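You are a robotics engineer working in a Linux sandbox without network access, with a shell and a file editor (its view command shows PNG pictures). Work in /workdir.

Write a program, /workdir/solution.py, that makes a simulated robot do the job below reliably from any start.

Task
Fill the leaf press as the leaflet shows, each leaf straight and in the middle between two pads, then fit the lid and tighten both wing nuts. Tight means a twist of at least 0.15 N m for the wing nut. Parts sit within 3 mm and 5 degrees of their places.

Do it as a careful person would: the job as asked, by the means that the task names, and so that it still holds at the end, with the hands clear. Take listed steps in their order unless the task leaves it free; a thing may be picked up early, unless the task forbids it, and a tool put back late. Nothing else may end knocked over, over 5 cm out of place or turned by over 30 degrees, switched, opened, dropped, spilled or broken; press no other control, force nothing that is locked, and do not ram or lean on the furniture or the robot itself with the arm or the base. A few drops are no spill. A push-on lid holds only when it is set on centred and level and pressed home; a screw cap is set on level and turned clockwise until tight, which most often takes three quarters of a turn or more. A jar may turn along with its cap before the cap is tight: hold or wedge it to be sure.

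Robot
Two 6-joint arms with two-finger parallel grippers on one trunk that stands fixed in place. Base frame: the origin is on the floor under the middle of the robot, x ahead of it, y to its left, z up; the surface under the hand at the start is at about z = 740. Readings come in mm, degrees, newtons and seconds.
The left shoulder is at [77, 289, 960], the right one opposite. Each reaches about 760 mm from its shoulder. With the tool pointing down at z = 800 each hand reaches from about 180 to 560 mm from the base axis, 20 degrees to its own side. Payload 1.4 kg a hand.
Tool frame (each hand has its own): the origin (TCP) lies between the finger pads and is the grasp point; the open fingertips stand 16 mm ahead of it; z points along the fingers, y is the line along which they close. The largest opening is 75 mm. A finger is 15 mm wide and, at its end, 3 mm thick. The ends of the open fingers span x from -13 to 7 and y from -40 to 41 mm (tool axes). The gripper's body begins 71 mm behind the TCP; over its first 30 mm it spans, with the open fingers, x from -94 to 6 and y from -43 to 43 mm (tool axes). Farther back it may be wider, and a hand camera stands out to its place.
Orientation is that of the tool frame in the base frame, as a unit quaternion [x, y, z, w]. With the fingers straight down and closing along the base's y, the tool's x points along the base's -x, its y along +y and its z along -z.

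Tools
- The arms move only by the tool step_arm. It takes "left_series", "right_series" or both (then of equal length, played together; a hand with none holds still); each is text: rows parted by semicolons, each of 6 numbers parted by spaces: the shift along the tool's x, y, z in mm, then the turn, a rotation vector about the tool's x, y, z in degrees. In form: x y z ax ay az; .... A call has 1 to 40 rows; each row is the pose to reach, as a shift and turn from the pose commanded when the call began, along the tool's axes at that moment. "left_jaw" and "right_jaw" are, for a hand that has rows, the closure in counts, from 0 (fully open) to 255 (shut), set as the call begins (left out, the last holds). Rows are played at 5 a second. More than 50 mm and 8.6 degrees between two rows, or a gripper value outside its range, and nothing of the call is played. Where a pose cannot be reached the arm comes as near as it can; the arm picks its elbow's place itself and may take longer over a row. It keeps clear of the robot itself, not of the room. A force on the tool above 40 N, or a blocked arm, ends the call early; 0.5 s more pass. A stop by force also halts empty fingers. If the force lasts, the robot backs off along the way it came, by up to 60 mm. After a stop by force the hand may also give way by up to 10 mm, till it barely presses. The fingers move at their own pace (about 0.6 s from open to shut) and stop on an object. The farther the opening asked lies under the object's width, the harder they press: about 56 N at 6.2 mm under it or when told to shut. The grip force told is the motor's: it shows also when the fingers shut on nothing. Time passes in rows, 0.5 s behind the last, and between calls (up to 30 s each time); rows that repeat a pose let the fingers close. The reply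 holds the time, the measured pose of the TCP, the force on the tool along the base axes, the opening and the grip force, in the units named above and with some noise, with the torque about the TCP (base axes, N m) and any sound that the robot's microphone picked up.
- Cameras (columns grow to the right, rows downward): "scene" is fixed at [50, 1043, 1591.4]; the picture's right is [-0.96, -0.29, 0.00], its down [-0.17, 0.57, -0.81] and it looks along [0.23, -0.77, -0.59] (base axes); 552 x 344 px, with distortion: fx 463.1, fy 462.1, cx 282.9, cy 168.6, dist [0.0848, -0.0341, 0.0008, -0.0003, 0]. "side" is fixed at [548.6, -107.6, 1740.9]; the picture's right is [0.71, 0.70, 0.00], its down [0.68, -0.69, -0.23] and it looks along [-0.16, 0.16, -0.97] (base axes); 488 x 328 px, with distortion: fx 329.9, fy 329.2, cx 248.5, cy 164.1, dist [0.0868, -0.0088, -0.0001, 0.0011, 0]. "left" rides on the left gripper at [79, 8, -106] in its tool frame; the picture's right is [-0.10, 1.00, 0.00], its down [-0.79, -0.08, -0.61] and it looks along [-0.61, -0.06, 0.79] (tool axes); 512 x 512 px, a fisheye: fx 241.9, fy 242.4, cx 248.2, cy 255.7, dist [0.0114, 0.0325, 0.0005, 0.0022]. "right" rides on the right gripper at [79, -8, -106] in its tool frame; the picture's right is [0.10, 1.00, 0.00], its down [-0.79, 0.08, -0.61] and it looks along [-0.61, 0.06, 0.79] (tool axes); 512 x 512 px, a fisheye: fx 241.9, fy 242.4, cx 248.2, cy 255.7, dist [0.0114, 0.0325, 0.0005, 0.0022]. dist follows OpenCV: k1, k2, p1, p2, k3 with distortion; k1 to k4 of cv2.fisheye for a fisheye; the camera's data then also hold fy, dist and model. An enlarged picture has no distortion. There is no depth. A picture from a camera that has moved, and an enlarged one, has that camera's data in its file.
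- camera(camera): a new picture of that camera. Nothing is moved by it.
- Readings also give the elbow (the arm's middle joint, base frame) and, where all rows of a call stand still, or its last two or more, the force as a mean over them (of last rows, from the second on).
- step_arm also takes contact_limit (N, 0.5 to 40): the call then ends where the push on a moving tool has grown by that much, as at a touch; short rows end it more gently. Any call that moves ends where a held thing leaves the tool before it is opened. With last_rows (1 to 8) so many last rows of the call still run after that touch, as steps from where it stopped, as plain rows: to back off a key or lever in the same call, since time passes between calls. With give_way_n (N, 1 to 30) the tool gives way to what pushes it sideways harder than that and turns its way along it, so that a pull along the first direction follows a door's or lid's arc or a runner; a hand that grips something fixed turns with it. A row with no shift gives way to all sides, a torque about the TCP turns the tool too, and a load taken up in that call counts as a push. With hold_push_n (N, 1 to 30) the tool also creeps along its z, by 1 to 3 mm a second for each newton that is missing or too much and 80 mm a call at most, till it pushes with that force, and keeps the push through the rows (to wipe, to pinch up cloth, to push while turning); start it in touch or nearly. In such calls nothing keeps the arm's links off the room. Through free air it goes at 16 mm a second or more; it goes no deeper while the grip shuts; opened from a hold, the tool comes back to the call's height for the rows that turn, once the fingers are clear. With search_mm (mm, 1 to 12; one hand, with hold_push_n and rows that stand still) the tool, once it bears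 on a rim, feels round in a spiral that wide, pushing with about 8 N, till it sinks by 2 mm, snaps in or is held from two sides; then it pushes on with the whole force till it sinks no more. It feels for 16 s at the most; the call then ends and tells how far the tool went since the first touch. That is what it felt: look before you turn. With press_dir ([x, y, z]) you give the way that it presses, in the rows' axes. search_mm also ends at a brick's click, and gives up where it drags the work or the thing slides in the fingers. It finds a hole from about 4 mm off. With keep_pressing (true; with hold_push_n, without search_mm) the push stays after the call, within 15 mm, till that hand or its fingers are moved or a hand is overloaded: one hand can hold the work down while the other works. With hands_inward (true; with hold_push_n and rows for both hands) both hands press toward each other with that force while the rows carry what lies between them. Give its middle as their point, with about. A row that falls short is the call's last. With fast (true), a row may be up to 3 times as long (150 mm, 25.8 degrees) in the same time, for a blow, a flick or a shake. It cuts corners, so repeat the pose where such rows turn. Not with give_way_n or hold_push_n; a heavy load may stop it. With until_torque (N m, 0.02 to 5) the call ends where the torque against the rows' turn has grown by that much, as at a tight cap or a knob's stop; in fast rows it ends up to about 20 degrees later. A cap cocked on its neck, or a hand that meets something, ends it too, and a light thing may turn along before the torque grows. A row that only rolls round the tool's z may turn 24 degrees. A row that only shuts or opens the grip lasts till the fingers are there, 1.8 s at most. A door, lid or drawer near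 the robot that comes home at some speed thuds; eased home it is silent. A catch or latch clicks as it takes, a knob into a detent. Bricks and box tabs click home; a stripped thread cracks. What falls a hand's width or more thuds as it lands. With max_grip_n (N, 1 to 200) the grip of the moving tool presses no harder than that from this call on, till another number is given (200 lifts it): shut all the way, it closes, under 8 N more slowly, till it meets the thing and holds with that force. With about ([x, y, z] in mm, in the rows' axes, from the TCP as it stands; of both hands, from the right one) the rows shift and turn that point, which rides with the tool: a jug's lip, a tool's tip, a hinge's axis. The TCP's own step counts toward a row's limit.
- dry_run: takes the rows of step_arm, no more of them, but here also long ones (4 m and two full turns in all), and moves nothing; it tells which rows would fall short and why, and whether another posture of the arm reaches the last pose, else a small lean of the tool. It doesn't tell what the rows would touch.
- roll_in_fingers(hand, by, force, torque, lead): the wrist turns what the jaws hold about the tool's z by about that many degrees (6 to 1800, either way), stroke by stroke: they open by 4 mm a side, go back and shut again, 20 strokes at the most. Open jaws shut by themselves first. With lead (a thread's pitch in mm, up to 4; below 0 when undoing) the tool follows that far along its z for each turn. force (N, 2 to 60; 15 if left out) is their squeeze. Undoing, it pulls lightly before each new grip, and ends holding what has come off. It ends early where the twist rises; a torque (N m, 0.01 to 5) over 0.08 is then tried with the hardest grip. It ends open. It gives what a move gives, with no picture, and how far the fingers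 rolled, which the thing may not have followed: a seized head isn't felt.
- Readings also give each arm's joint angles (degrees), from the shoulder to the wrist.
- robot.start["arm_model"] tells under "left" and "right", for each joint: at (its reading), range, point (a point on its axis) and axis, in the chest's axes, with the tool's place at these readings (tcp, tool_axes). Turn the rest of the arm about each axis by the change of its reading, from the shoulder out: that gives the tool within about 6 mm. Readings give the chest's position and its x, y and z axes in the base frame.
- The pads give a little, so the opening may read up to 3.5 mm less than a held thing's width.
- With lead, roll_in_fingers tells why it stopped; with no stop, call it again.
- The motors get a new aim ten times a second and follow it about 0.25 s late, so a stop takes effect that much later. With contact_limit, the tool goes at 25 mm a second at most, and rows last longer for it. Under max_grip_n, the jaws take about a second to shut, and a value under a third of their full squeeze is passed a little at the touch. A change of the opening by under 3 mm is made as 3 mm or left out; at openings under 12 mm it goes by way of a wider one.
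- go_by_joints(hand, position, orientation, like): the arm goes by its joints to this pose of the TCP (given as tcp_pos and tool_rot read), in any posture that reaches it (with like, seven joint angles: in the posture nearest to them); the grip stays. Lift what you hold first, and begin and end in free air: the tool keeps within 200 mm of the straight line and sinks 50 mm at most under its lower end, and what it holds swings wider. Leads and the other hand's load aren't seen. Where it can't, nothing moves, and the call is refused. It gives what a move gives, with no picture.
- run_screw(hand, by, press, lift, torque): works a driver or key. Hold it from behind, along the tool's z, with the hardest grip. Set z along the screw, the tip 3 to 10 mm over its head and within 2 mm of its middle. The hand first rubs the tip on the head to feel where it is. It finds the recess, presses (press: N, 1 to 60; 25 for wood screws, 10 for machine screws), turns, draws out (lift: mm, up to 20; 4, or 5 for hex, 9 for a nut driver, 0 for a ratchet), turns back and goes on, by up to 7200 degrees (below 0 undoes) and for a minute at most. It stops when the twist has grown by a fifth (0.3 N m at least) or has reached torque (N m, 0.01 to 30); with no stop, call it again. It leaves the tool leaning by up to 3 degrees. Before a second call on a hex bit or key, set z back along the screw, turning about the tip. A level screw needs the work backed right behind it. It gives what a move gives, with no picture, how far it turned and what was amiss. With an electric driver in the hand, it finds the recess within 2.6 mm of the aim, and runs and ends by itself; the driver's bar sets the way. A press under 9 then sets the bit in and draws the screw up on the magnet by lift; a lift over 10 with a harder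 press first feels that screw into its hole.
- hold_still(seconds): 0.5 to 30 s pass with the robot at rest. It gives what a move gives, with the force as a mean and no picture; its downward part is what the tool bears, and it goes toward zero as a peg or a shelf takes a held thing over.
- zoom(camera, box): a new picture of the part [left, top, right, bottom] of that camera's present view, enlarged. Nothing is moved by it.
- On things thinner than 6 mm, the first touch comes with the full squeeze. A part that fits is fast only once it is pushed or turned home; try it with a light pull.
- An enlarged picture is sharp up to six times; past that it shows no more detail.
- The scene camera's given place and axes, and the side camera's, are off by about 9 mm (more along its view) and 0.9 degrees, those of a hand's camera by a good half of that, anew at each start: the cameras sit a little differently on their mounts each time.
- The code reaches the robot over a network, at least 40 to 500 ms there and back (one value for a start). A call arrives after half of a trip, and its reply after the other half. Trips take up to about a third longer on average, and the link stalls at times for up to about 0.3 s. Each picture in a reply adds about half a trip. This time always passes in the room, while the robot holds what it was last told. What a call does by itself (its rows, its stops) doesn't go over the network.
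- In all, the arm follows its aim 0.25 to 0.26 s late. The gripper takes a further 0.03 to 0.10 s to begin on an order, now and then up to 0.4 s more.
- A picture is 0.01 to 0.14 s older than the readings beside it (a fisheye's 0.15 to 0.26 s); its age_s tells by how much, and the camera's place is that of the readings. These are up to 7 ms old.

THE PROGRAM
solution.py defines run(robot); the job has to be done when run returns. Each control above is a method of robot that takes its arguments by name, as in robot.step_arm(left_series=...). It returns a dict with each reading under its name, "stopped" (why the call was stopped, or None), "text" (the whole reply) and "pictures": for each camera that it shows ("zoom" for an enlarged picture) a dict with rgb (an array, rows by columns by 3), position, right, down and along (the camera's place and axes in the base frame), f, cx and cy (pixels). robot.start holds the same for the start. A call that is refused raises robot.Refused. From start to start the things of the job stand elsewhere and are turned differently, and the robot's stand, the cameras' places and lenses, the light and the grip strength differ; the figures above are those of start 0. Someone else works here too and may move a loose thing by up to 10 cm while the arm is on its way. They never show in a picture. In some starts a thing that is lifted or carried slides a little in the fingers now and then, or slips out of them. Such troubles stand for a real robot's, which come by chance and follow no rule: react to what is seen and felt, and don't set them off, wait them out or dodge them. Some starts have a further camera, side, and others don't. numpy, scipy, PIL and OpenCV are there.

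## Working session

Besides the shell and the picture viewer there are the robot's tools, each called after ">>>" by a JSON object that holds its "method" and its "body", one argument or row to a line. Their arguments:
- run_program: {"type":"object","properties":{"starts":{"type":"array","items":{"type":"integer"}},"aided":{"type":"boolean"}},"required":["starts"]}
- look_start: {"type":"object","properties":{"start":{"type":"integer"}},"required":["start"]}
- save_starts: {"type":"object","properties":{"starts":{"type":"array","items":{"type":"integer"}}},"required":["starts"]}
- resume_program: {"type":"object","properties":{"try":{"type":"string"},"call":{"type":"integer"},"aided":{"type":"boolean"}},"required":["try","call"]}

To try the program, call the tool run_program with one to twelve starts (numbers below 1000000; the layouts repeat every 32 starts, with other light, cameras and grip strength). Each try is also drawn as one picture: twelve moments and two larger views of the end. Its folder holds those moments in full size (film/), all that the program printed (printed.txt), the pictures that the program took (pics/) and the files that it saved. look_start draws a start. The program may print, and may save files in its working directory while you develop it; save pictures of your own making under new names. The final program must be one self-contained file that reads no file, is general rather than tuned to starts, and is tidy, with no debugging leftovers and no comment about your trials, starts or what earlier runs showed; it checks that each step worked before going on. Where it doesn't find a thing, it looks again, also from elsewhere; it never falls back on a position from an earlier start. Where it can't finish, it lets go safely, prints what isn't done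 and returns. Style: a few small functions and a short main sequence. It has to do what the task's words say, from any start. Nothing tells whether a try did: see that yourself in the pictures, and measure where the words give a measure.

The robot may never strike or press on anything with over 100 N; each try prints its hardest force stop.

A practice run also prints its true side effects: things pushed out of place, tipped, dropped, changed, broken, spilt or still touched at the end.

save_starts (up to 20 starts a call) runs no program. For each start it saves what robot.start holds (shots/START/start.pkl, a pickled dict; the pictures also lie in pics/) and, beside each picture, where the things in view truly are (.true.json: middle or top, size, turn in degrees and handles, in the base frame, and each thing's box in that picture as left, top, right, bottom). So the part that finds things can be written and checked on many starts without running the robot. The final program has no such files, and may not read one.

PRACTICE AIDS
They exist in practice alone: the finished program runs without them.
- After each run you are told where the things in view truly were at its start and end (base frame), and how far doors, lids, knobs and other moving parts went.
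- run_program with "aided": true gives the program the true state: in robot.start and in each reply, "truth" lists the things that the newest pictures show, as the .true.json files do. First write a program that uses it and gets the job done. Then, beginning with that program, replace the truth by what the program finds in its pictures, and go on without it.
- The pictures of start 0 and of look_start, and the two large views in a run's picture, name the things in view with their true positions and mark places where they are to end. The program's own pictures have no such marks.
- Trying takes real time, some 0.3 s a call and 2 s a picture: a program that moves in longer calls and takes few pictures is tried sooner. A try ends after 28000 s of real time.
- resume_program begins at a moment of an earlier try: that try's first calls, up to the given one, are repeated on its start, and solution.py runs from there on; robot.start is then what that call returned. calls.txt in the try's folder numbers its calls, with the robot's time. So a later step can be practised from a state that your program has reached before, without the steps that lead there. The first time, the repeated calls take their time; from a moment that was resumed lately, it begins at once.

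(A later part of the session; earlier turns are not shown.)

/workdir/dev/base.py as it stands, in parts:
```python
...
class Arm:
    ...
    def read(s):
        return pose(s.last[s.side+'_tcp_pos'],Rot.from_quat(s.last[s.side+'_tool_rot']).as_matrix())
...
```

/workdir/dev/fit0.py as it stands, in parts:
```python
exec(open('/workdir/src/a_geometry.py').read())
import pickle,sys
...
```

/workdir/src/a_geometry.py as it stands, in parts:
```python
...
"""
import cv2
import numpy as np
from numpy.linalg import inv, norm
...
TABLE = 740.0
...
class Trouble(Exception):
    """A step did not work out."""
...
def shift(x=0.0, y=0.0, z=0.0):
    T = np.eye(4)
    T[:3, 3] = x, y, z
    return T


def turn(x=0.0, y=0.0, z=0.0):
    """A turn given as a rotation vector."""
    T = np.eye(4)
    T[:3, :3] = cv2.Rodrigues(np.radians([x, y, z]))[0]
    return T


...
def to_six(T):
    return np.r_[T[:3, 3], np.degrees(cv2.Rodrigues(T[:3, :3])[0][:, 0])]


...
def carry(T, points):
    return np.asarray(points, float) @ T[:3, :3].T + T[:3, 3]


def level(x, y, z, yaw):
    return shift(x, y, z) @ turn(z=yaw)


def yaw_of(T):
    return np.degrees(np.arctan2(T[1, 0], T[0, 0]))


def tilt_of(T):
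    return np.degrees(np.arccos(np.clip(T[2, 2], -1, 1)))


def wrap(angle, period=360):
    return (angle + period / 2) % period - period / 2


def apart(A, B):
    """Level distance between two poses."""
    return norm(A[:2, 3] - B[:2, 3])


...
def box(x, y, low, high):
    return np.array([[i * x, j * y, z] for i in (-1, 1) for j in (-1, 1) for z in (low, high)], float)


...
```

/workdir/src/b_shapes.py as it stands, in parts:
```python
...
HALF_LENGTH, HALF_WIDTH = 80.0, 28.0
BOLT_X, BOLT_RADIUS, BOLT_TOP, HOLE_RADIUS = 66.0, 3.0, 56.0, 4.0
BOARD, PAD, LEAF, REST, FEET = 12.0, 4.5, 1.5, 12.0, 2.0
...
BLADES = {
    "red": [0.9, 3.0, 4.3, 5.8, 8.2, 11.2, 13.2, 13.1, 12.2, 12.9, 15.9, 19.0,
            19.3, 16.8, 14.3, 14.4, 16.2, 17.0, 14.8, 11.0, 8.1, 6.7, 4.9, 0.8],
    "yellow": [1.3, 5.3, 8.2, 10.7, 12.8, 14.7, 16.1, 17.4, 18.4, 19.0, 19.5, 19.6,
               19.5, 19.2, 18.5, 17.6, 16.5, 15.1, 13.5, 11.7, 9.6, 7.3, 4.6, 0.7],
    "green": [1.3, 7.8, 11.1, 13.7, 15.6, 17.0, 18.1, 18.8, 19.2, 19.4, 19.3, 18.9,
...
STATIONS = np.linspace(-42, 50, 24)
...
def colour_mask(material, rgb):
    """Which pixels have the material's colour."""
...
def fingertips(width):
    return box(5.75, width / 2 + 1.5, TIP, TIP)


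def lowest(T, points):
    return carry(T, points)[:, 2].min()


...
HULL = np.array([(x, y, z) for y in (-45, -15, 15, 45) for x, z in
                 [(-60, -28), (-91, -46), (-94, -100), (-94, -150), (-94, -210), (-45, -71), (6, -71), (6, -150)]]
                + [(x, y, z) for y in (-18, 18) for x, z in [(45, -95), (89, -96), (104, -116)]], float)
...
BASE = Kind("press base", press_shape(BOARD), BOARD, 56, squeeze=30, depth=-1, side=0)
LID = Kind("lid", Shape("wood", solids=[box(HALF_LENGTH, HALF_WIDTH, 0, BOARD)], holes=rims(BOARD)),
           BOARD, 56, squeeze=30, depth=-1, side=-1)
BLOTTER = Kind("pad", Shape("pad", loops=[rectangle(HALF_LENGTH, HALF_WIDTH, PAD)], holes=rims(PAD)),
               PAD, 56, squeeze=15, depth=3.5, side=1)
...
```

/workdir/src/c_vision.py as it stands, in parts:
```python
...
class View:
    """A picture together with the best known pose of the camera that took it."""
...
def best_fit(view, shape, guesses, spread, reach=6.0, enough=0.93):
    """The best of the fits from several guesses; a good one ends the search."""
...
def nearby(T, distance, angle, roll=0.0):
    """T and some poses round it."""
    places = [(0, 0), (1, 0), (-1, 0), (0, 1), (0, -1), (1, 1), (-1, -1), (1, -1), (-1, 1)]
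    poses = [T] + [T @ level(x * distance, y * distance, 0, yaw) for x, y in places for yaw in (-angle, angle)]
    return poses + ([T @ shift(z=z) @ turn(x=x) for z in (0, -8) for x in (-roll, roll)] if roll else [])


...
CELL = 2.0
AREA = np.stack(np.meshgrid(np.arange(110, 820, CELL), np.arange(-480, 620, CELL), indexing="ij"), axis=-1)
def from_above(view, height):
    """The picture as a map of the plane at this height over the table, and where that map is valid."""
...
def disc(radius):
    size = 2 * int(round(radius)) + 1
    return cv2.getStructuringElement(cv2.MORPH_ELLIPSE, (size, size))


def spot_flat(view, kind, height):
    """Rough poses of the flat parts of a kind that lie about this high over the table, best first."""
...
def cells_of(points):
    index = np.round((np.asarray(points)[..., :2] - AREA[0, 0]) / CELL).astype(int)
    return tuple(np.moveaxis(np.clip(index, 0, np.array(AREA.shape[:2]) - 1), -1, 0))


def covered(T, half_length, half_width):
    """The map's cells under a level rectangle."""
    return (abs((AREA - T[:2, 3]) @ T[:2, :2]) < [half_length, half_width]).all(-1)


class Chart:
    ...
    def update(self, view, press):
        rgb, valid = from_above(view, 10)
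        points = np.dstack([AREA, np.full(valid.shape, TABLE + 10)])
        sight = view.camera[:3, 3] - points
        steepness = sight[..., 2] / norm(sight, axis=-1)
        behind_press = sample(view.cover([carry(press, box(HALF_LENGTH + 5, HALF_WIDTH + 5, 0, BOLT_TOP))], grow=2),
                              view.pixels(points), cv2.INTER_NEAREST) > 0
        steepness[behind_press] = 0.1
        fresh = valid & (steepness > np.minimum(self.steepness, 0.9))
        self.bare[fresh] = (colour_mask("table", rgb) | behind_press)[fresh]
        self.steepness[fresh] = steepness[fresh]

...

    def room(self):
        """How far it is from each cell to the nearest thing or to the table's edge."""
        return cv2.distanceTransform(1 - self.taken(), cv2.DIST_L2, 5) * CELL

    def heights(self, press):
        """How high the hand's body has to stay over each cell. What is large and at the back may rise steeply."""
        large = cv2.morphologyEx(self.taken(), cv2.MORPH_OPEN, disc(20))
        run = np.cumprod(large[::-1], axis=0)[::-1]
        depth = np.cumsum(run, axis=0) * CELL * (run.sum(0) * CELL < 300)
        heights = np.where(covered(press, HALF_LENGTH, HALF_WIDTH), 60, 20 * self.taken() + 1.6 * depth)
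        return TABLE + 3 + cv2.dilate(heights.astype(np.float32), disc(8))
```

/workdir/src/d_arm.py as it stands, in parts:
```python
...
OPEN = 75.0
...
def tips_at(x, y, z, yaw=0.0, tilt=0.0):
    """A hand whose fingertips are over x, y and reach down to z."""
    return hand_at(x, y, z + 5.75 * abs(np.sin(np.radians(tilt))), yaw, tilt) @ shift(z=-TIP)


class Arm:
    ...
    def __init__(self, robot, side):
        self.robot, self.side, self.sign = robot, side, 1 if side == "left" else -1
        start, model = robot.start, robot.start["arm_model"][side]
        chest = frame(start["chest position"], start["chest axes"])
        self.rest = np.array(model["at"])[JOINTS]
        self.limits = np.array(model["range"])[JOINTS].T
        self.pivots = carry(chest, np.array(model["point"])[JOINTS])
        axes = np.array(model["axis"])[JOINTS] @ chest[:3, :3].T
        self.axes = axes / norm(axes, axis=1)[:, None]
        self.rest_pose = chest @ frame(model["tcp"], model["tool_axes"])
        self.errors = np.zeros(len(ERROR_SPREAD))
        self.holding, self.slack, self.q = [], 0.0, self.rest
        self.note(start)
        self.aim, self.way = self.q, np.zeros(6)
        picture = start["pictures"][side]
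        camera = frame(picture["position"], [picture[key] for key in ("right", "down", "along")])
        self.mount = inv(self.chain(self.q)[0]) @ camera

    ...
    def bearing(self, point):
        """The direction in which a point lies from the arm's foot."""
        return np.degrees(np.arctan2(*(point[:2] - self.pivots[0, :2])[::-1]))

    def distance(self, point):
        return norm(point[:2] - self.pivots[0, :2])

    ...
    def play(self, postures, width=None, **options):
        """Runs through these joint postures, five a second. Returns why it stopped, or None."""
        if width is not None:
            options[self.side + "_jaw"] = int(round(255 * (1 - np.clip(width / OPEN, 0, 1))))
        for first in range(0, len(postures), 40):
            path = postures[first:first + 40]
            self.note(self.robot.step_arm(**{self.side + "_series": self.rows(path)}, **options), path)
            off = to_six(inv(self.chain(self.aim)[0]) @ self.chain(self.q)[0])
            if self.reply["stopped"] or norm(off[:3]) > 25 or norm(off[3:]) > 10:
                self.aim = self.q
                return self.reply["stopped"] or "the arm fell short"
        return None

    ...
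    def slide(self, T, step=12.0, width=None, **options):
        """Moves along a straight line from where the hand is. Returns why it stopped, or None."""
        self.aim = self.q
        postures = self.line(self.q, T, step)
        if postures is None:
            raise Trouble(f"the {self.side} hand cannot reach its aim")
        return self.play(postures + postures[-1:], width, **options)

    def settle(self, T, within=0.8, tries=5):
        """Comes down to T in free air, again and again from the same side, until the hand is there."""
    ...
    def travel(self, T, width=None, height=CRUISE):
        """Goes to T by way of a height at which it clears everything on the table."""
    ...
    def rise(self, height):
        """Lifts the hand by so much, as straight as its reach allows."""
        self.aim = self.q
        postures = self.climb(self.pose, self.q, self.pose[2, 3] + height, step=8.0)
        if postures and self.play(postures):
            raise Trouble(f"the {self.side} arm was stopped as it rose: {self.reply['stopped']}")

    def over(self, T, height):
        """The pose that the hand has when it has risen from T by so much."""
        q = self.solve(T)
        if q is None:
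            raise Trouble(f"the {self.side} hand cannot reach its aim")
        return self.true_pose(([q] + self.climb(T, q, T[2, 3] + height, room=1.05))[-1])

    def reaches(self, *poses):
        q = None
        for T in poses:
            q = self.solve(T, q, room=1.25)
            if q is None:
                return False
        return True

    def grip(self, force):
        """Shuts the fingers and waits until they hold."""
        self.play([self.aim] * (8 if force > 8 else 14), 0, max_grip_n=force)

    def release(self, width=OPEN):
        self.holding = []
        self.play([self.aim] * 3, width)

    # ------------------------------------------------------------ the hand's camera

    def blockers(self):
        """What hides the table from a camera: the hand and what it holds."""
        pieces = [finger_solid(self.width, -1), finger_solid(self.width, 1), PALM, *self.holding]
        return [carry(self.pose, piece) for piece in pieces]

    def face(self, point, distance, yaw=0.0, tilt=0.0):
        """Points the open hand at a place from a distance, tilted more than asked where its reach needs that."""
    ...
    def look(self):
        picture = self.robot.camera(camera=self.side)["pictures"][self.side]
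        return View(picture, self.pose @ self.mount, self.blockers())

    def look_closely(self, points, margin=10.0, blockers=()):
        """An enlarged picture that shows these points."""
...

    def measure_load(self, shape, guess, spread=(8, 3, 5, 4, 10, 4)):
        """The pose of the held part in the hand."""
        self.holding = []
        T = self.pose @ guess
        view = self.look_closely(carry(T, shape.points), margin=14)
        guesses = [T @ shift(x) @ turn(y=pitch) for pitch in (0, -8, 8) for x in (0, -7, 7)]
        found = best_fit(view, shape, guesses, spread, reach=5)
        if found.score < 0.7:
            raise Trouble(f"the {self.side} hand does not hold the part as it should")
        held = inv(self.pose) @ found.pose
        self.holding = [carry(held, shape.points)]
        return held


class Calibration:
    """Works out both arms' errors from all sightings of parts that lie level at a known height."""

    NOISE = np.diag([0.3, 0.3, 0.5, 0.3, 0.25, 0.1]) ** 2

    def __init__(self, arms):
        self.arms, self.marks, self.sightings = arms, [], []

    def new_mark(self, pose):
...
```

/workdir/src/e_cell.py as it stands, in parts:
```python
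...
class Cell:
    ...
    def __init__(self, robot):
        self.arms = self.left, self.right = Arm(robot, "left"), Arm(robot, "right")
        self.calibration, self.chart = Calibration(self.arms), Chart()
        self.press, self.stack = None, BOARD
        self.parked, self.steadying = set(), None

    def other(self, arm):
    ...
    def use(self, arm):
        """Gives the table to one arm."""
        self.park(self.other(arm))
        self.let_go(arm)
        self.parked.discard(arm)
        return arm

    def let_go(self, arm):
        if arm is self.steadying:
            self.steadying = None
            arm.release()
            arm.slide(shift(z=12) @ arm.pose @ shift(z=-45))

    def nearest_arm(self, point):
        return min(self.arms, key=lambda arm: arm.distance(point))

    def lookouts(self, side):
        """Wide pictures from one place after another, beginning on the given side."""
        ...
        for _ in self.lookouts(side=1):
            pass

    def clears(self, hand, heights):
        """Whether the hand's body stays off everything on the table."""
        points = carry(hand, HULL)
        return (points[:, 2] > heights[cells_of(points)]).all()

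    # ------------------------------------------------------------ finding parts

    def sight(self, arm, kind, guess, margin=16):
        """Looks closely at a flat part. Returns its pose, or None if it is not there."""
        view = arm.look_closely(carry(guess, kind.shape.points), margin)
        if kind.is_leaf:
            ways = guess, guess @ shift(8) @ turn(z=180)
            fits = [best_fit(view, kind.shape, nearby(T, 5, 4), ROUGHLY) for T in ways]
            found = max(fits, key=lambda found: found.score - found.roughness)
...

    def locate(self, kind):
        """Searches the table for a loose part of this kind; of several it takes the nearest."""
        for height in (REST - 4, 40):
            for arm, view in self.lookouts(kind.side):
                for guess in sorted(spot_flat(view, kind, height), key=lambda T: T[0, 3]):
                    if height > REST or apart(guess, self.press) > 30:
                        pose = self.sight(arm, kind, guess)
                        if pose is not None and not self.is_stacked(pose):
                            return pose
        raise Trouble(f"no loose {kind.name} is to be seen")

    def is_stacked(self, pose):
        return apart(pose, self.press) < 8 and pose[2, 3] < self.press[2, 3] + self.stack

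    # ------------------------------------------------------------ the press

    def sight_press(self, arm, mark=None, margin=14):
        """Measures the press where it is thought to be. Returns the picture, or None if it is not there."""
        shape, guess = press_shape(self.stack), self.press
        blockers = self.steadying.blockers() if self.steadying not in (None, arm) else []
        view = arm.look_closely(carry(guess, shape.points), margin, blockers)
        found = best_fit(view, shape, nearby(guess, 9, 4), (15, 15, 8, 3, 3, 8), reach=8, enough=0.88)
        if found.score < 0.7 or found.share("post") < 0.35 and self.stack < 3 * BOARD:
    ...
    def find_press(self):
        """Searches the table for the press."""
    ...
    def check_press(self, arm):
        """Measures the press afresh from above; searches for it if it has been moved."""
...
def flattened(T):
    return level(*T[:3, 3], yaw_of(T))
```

View /workdir/view/t.png

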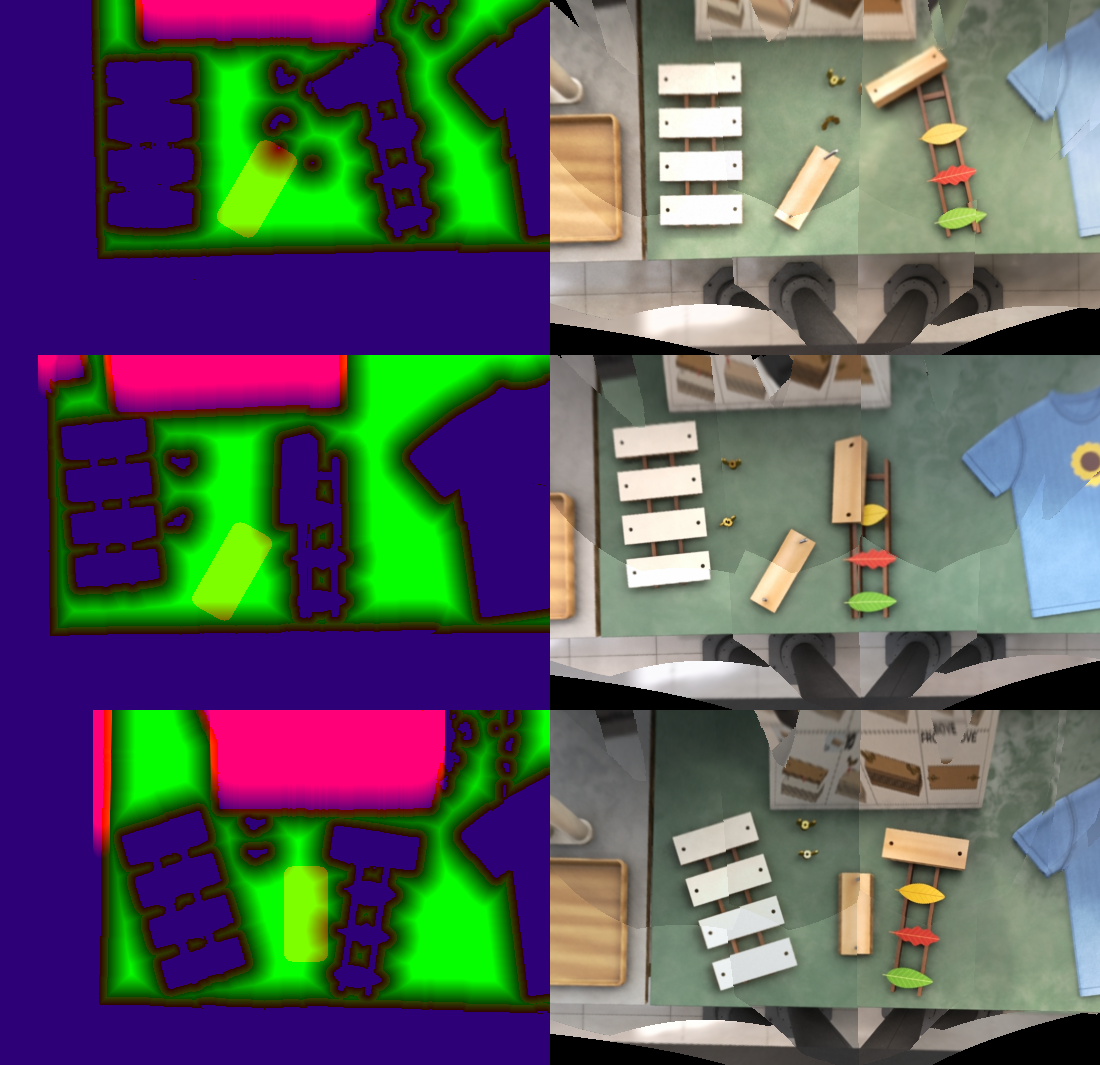

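```bash
cd /workdir
python3 - <<'E'
s=open('src/a_geometry.py').read()
s=s.replace('import cv2\nimport numpy','from itertools import product\n\nimport cv2\nimport numpy')
open('src/a_geometry.py','w').write(s)

s=open('src/b_shapes.py').read()
s=s.replace('BOARD, 56, squeeze=30, depth=-1, side=-1)','BOARD, 56, squeeze=30, depth=-3, side=-1)')
open('src/b_shapes.py','w').write(s)

s=open('src/c_vision.py').read()
s=s.replace("box(HALF_LENGTH + 5, HALF_WIDTH + 5, 0, BOLT_TOP))], grow=2)","box(HALF_LENGTH + 6, HALF_WIDTH + 6, 0, BOLT_TOP + 6))], grow=2)")
old=s[s.index("    def room(self):"):s.index("    def heights(self, press):")]
new='''    def places(self, half_length, half_width, yaws, press=None):
        """Rows of x, y and yaw for a part of this size, with its distance to the nearest thing or table edge."""
        taken = self.taken() | (press is not None and covered(press, HALF_LENGTH, HALF_WIDTH))
        room = cv2.distanceTransform(1 - taken, cv2.DIST_L2, 5) * CELL
        body = np.array(list(product(np.linspace(-1, 1, 11) * half_length, np.linspace(-1, 1, 5) * half_width, [0])))
        middles, rows = AREA[::5, ::5].reshape(-1, 2), []
        for yaw in yaws:
            least = room[cells_of(middles[:, None] + carry(turn(z=yaw), body)[:, :2])].min(1)
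            rows.append(np.c_[middles, np.full(len(middles), yaw), least][least > 11])
        return np.vstack(rows)

'''
s=s.replace(old,new)
s=s.replace('''HALF_WIDTH), 60, 20 * self.taken()''','''HALF_WIDTH), 62, 20 * self.taken()''')
open('src/c_vision.py','w').write(s)

s=open('src/d_arm.py').read()
s=s.replace("        if width is not None:\n            options","        if width is not None and not self.holding:\n            options")
s=s.replace('''        self.holding, self.slack, self.q = [], 0.0, self.rest''','''        self.holding, self.source, self.slack, self.q = [], None, 0.0, self.rest''')
s=s.replace('''        self.play([self.aim] * (8 if force > 8 else 14), 0, max_grip_n=force)

    def release(self, width=OPEN):
        self.holding = []
''','''        self.play([self.aim] * (8 if force > 8 else 14), 0, max_grip_n=force)

    def take(self, force, load):
        """Grips a thing, given as points in the tool frame, and notes where it came from."""
        self.grip(force)
        self.holding, self.source = [load], self.pose

    def release(self, width=OPEN):
        self.holding, self.source = [], None
''')
old=s[s.index("    def measure_load("):s.index("class Calibration:")]
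new='''    def measure_load(self, shape, guess, spread=(8, 3, 5, 4, 10, 4)):
        """The pose of the held part in the hand."""
        T = self.pose @ guess
        view = View(self.look_closely(carry(T, shape.points), margin=14).lens, self.pose @ self.mount,
                    self.blockers()[:3])
        guesses = [T @ shift(x) @ turn(y=pitch) for pitch in (0, -8, 8) for x in (0, -7, 7)]
        found = best_fit(view, shape, guesses, spread, reach=5)
        if found.score < 0.7:
            raise Trouble(f"the {self.side} hand does not hold the part as it should")
        held = inv(self.pose) @ found.pose
        self.holding = [carry(held, shape.points)]
        return held


'''
s=s.replace(old,new)
open('src/d_arm.py','w').write(s)

s=open('src/e_cell.py').read()
s=s.replace('''        self.press, self.stack = None, BOARD
        self.parked, self.steadying = set(), None
''','''        self.press, self.layers = None, []
        self.parked, self.steadying = set(), None

    @property
    def filling(self):
        """How high the next layer will lie over the underside of the press."""
        return BOARD + sum(kind.thickness for kind in self.layers)

    @property
    def stack(self):
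        """The height of the top layer that is as large as the press."""
        return self.filling - (LEAF if self.layers and self.layers[-1].is_leaf else 0)
''')
old=s[s.index("    def locate(self, kind):"):s.index("    # ------------------------------------------------------------ the press")]
new='''    def locate(self, kind, hint=None):
        """Finds a loose part of this kind, where it was last or else anywhere; of several it takes the nearest."""
        if hint is not None:
            arm = self.use(self.nearest_arm(hint[:3, 3]))
            arm.face(hint[:3, 3], 130)
            pose = self.sight(arm, kind, hint, margin=30)
            if pose is not None and not self.is_stacked(kind, pose):
                return pose
        for height in (REST - 4, 35):
            for arm, view in self.lookouts(kind.side):
                for guess in sorted(spot_flat(view, kind, height), key=lambda T: T[0, 3]):
                    if height > REST or apart(guess, self.press) > 30:
                        pose = self.sight(arm, kind, guess)
                        if pose is not None and not self.is_stacked(kind, pose):
                            return pose
        raise Trouble(f"no loose {kind.name} is to be seen")

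    def is_stacked(self, kind, pose):
        """Whether a pad that is seen at this pose is one that is in the press already."""
        off = to_six(inv(self.press) @ pose)
        return kind is BLOTTER and norm(off[:2]) < 15 and off[2] < self.stack + 5 and tilt_of(pose) < 5

'''
s=s.replace(old,new)
open('src/e_cell.py','w').write(s)
E
cat > src/f_layers.py <<'E'


# ---------------------------------------------------------------- carrying flat parts

LOW_CRUISE = 28
"""How far a part is lifted to clear the rests and the nuts."""


def grasps(kind, exact):
    """Ways to hold a flat part by its long edges, in its own frame; exact ones show all of it to the camera."""
    places = (0, -10, 10) if exact else (0, -10, 10, -45, 45, -64, 64)
    if kind.is_leaf:
        places = [STATIONS[np.argmax(BLADES[kind.shape.material])]]
    tilts = (0, 10, 20, -10, -20) if exact else (0, 10, 20, 30, 38, 45, -10, -20)
    for along, tilt in sorted(product(places, tilts), key=lambda way: 2 * abs(way[0]) + abs(way[1])):
        for flip in (0, 180):
            yield tips_at(along, 0, -kind.depth, flip, tilt)


def opening(kind):
    return kind.width + 16


def off_the_table(kind, pose, grasp):
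    """The grasp, raised as far as the fingertips need. A leaf that lies flat on something needs them to touch it."""
    bottom = lowest(pose, kind.corners * [1, 1, 0])
    floor = bottom if bottom < TABLE + 6 else TABLE
    depth = floor + (-1 if kind.is_leaf else 0.7) - lowest(pose @ grasp, fingertips(opening(kind)))
    return shift(z=max(depth, 0)) @ grasp


def plan_move(cell, kind, pose, goals, exact=False, lift=LOW_CRUISE):
    """An arm, a grasp and the first of the goals to which they can bring the part, or None."""
    heights = cell.chart.heights(cell.press)
    arms = sorted(cell.arms, key=lambda arm: arm.distance(pose[:3, 3]))
    holds = [off_the_table(kind, pose, grasp) for grasp in grasps(kind, exact)]
    holds = [(arm, grasp) for grasp in holds for arm in arms if cell.clears(pose @ grasp, heights, kind is BASE)
             and arm.reaches(pose @ grasp, shift(z=12) @ pose @ grasp)]
    for goal in goals if holds else ():
        for arm, grasp in holds:
            hand = goal @ grasp
            if cell.clears(hand, heights, exact or kind is BASE) and arm.reaches(hand, shift(z=lift) @ hand):
                return arm, grasp, goal
    return None


def pick(cell, arm, kind, pose, grasp):
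    """Takes hold of a part that was seen at this pose. Returns its pose in the hand, or None if it has been moved."""
    cell.use(arm).travel(arm.over(pose @ grasp, 55), opening(kind))
    if kind is BASE:
        seen = None if cell.sight_press(arm) is None else cell.press
    else:
        seen = cell.sight(arm, kind, pose)
    if seen is None or apart(seen, pose) > 25 or abs(wrap(yaw_of(seen) - yaw_of(pose))) > 12:
        return None
    arm.settle(seen @ off_the_table(kind, seen, grasp), within=1.0, tries=3)
    held = inv(arm.pose) @ seen
    arm.take(kind.squeeze, carry(held, kind.shape.points))
    if not kind.width - 7 < arm.width < kind.width + 3:
        raise Trouble(f"the {kind.name} is not between the fingers")
    return held


def set_down(arm, hand, width, lift=LOW_CRUISE):
    """Carries what the hand holds low over the table to this pose of the hand, and lets go."""
    arm.travel(hand, height=hand[2, 3] + lift)
    arm.release(width)
    arm.rise(45)


def rake(cell, kind, pose):
    """Draws a part nearer with the open fingertips behind its far edge. Returns about where it then is."""
    heights = cell.chart.heights(cell.press)
    for arm, behind in product(sorted(cell.arms, key=lambda arm: arm.distance(pose[:3, 3])), (14, 9, -12)):
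        side = np.sign(pose[:2, 1] @ (pose[:2, 3] - arm.pivots[0, :2]))
        edge = carry(pose, [0, side * HALF_WIDTH, kind.thickness])
        start = level(*edge, yaw_of(pose) + side * 90)
        depth = min(8, edge[2] - TABLE - 1) if behind > 0 else 2
        way = np.clip(arm.distance(pose[:3, 3]) - 470, 40, 200) + max(behind, 0)
        for tilt in (30, 38, 44, 48):
            hook = start @ tips_at(behind + 4, 0, -depth, 0, tilt)
            end = start @ shift(-way) @ inv(start) @ hook
            if cell.clears(hook, heights) and arm.reaches(shift(z=depth + 4) @ hook, hook, end):
                cell.use(arm).travel(arm.over(shift(z=depth + 4) @ hook, 25), OPEN)
                seen = cell.sight(arm, kind, pose)
                if seen is None or apart(seen, pose) > 4:
                    return seen
                arm.slide(shift(z=depth + 4) @ hook, step=8)
                arm.slide(hook, step=4)
                arm.slide(end, step=6)
                arm.slide(start @ shift(6, 0, 14) @ inv(start) @ end, step=6)
                return start @ shift(max(behind, 0) - way) @ inv(start) @ pose
    raise Trouble(f"the {kind.name} lies out of reach")


def spare_places(cell, kind, pose):
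    """Bare places on the table for a loose part, the handiest first."""
    places = cell.chart.places(HALF_LENGTH, HALF_WIDTH, range(0, 180, 30), cell.press)
    reach = np.min([norm(places[:, :2] - arm.pivots[0, :2], axis=1) for arm in cell.arms], axis=0)
    cramped = np.maximum(110 - norm(places[:, :2] - cell.press[:2, 3], axis=1), 0)
    cost = (2 * np.maximum(abs(reach - 380) - 50, 0) + 0.2 * norm(places[:, :2] - pose[:2, 3], axis=1)
            + 2 * cramped - 3 * np.minimum(places[:, 3], 35))
    return [level(x, y, TABLE, yaw + flip) for x, y, yaw, _ in places[np.argsort(cost)[:40]] for flip in (0, 180)]


def move_aside(cell, kind, pose):
    """Brings a part to where it is in nobody's way and easy to take. Returns about where it then is."""
    plan = None if kind.is_leaf else plan_move(cell, kind, pose, spare_places(cell, kind, pose))
    if plan is None:
        return rake(cell, kind, pose)
    arm, grasp, goal = plan
    held = pick(cell, arm, kind, pose, grasp)
    if held is None:
        return None
    arm.rise(LOW_CRUISE + 10)
    set_down(arm, goal @ inv(arm.measure_load(kind.shape, held)), OPEN, lift=75)
    return goal


def free_the_leaves(cell):
    """Moves the lid aside if it lies on a leaf or too close to one."""
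    lid = None
    for _ in range(4):
        lid = cell.locate(LID, lid)
        arm = cell.use(cell.nearest_arm(lid[:3, 3]))
        arm.face(lid[:3, 3], 130)
        rgb, valid = from_above(arm.look(), REST + LEAF)
        leaves = np.any([colour_mask(colour, rgb) for colour in BLADES], axis=0) & valid
        leaves = cv2.morphologyEx(leaves.astype(np.uint8), cv2.MORPH_OPEN, disc(5)) > 0
        if not (leaves & covered(flattened(lid), HALF_LENGTH + 16, HALF_WIDTH + 16)).any():
            return
        lid = move_aside(cell, LID, lid)
    raise Trouble("the lid cannot be moved off the leaves")


# ---------------------------------------------------------------- filling the press

def places_in_press(cell, kind):
    """Both ways round in which a layer can lie; leaves point the same way if they can."""
    return [cell.press @ turn(z=flip) @ shift(z=cell.filling) for flip in (cell.leaf_flip, 180 - cell.leaf_flip)]


def fetch(cell, kind, hint):
    """Finds a part and lifts it. Returns the arm, the part's pose in the hand and which way round it will lie."""
    for _ in range(7):
        pose = cell.locate(kind, hint)
        goals = places_in_press(cell, kind)
        plan = plan_move(cell, kind, pose, goals, exact=True, lift=BOLT_TOP + 15 - cell.filling)
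        if plan is None:
            hint = rake_or_move(cell, kind, pose)
            continue
        arm, grasp, goal = plan
        held, hint = pick(cell, arm, kind, pose, grasp), None
        if held is not None:
            arm.rise(LOW_CRUISE)
            return arm, arm.measure_load(kind.shape, held), abs(round(wrap(yaw_of(goal) - yaw_of(cell.press))))
    raise Trouble(f"the {kind.name} cannot be picked up")


def rake_or_move(cell, kind, pose):
    arm = cell.nearest_arm(pose[:3, 3])
    crosswise = abs(wrap(yaw_of(pose) - arm.bearing(pose[:3, 3]), 180)) > 50
    if kind is BLOTTER and crosswise and arm.distance(pose[:3, 3]) > 490:
        return rake(cell, kind, pose)
    return move_aside(cell, kind, pose)


def look_past_load(cell, arm, held, flip):
    """Holds the part beside the press, so that the camera sees the press, and measures that."""
    for _ in range(3):
        above = cell.press @ turn(z=flip) @ shift(z=BOLT_TOP + 10)
        views = [above @ shift(y=side) @ inv(held) for side in (-72, 72)]
        views = [T for T in sorted(views, key=lambda T: abs(arm.distance(T[:3, 3]) - 380)) if arm.reaches(T)]
        if not views:
            break
        arm.travel(views[0])
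        if cell.sight_press(arm) is not None:
            return
        cell.find_press()
        cell.use(arm)
    raise Trouble("the press cannot be measured")


def thread_on(cell, arm, kind, held, flip):
    """Lowers a pad or the lid over both bolts."""
    for _ in range(4):
        look_past_load(cell, arm, held, flip)
        tips = cell.press @ turn(z=flip) @ shift(z=BOLT_TOP)
        arm.slide(tips @ shift(z=10) @ inv(held), step=20)
        held = arm.measure_load(kind.shape, held)
        arm.settle(tips @ shift(z=2.5) @ inv(held), within=0.6)
        arm.slide(tips @ shift(z=-8) @ inv(held), step=2)
        now = arm.measure_load(kind.shape, held)
        if carry(inv(tips) @ arm.pose @ now, [[-BOLT_X, 0, 0], [BOLT_X, 0, 0]])[:, 2].max() < -4.5:
            arm.slide(tips @ shift(z=cell.filling + 1.5 - BOLT_TOP) @ inv(held), step=4)
            return
        arm.rise(25)
        held = arm.measure_load(kind.shape, now)
    raise Trouble(f"the {kind.name} does not go over the bolts")


def lay_leaf(cell, arm, kind, held, flip):
    """Brings a leaf down over the middle of the top pad."""
    look_past_load(cell, arm, held, flip)
    place = cell.press @ turn(z=flip) @ shift(z=cell.filling)
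    arm.slide(place @ shift(z=BOLT_TOP + 10 - cell.filling) @ inv(held), step=20)
    held = arm.measure_load(kind.shape, held)
    hand = place @ inv(held)
    arm.settle(shift(z=max(place[2, 3] + 0.8 - lowest(hand, fingertips(kind.width)), 0.8)) @ hand, within=0.7)


def misplaced(cell, arm, kind, flip):
    """Looks at the layer that was put down last. Returns None if it lies right, or else about where it is."""
    place = cell.press @ turn(z=flip) @ shift(z=cell.filling)
    cell.layers.append(kind)
    view = cell.sight_press(arm) or cell.check_press(arm)
    cell.layers.pop()
    place = cell.press @ turn(z=flip) @ shift(z=cell.filling)
    found = best_fit(view, kind.shape, nearby(place, 5, 4), (8, 8, 2, 2, 2, 8))
    off = to_six(inv(place) @ found.pose)
    if found.score > 0.7 and norm(off[:2]) < 2 and abs(off[2]) < 3.5 and norm(off[3:]) < 3.5:
        return None
    return found.pose


def add_layer(cell, kind):
    """Puts the next layer into the press and checks it."""
    hint = None
    for _ in range(5):
        try:
            arm, held, flip = fetch(cell, kind, hint)
            (lay_leaf if kind.is_leaf else thread_on)(cell, arm, kind, held, flip)
            arm.release(opening(kind))
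            arm.rise(70)
            hint = misplaced(cell, arm, kind, flip)
            if hint is None:
                cell.layers.append(kind)
                cell.leaf_flip = flip if kind.is_leaf else cell.leaf_flip
                return
        except Trouble as trouble:
            print(f"Trying the {kind.name} again: {trouble}.")
            hint = None
            empty_hands(cell)
    raise Trouble(f"the {kind.name} is not in the press")


def empty_hands(cell):
    """Puts back whatever the hands hold and lifts them clear."""
    for arm in cell.arms:
        if arm.source is not None and arm.width > 2:
            cell.use(arm).travel(shift(z=1) @ arm.source)
        if arm not in cell.parked:
            cell.let_go(arm)
            arm.release(min(arm.width + 16, OPEN))
            arm.rise(50)
E
python3 - <<'E'
s=open('/workdir/src/e_cell.py').read()
s=s.replace("self.press, self.layers = None, []","self.press, self.layers, self.leaf_flip = None, [], 0")
old=s[s.index("    def clears(self, hand, heights):"):s.index("    # ------------------------------------------------------------ finding parts")]
new='''    def clears(self, hand, heights, at_press=False):
        """Whether the hand's body stays off everything on the table; at the press, only off what is taller."""
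        points = carry(hand, HULL)
        heights = heights[cells_of(points)]
        if at_press:
            heights = np.where(norm(points[:, :2] - self.press[:2, 3], axis=1) < 110, TABLE + 25, heights)
        return (points[:, 2] > heights).all()

'''
s=s.replace(old,new)
open('/workdir/src/e_cell.py','w').write(s)
E
```

```text
(no output)
```

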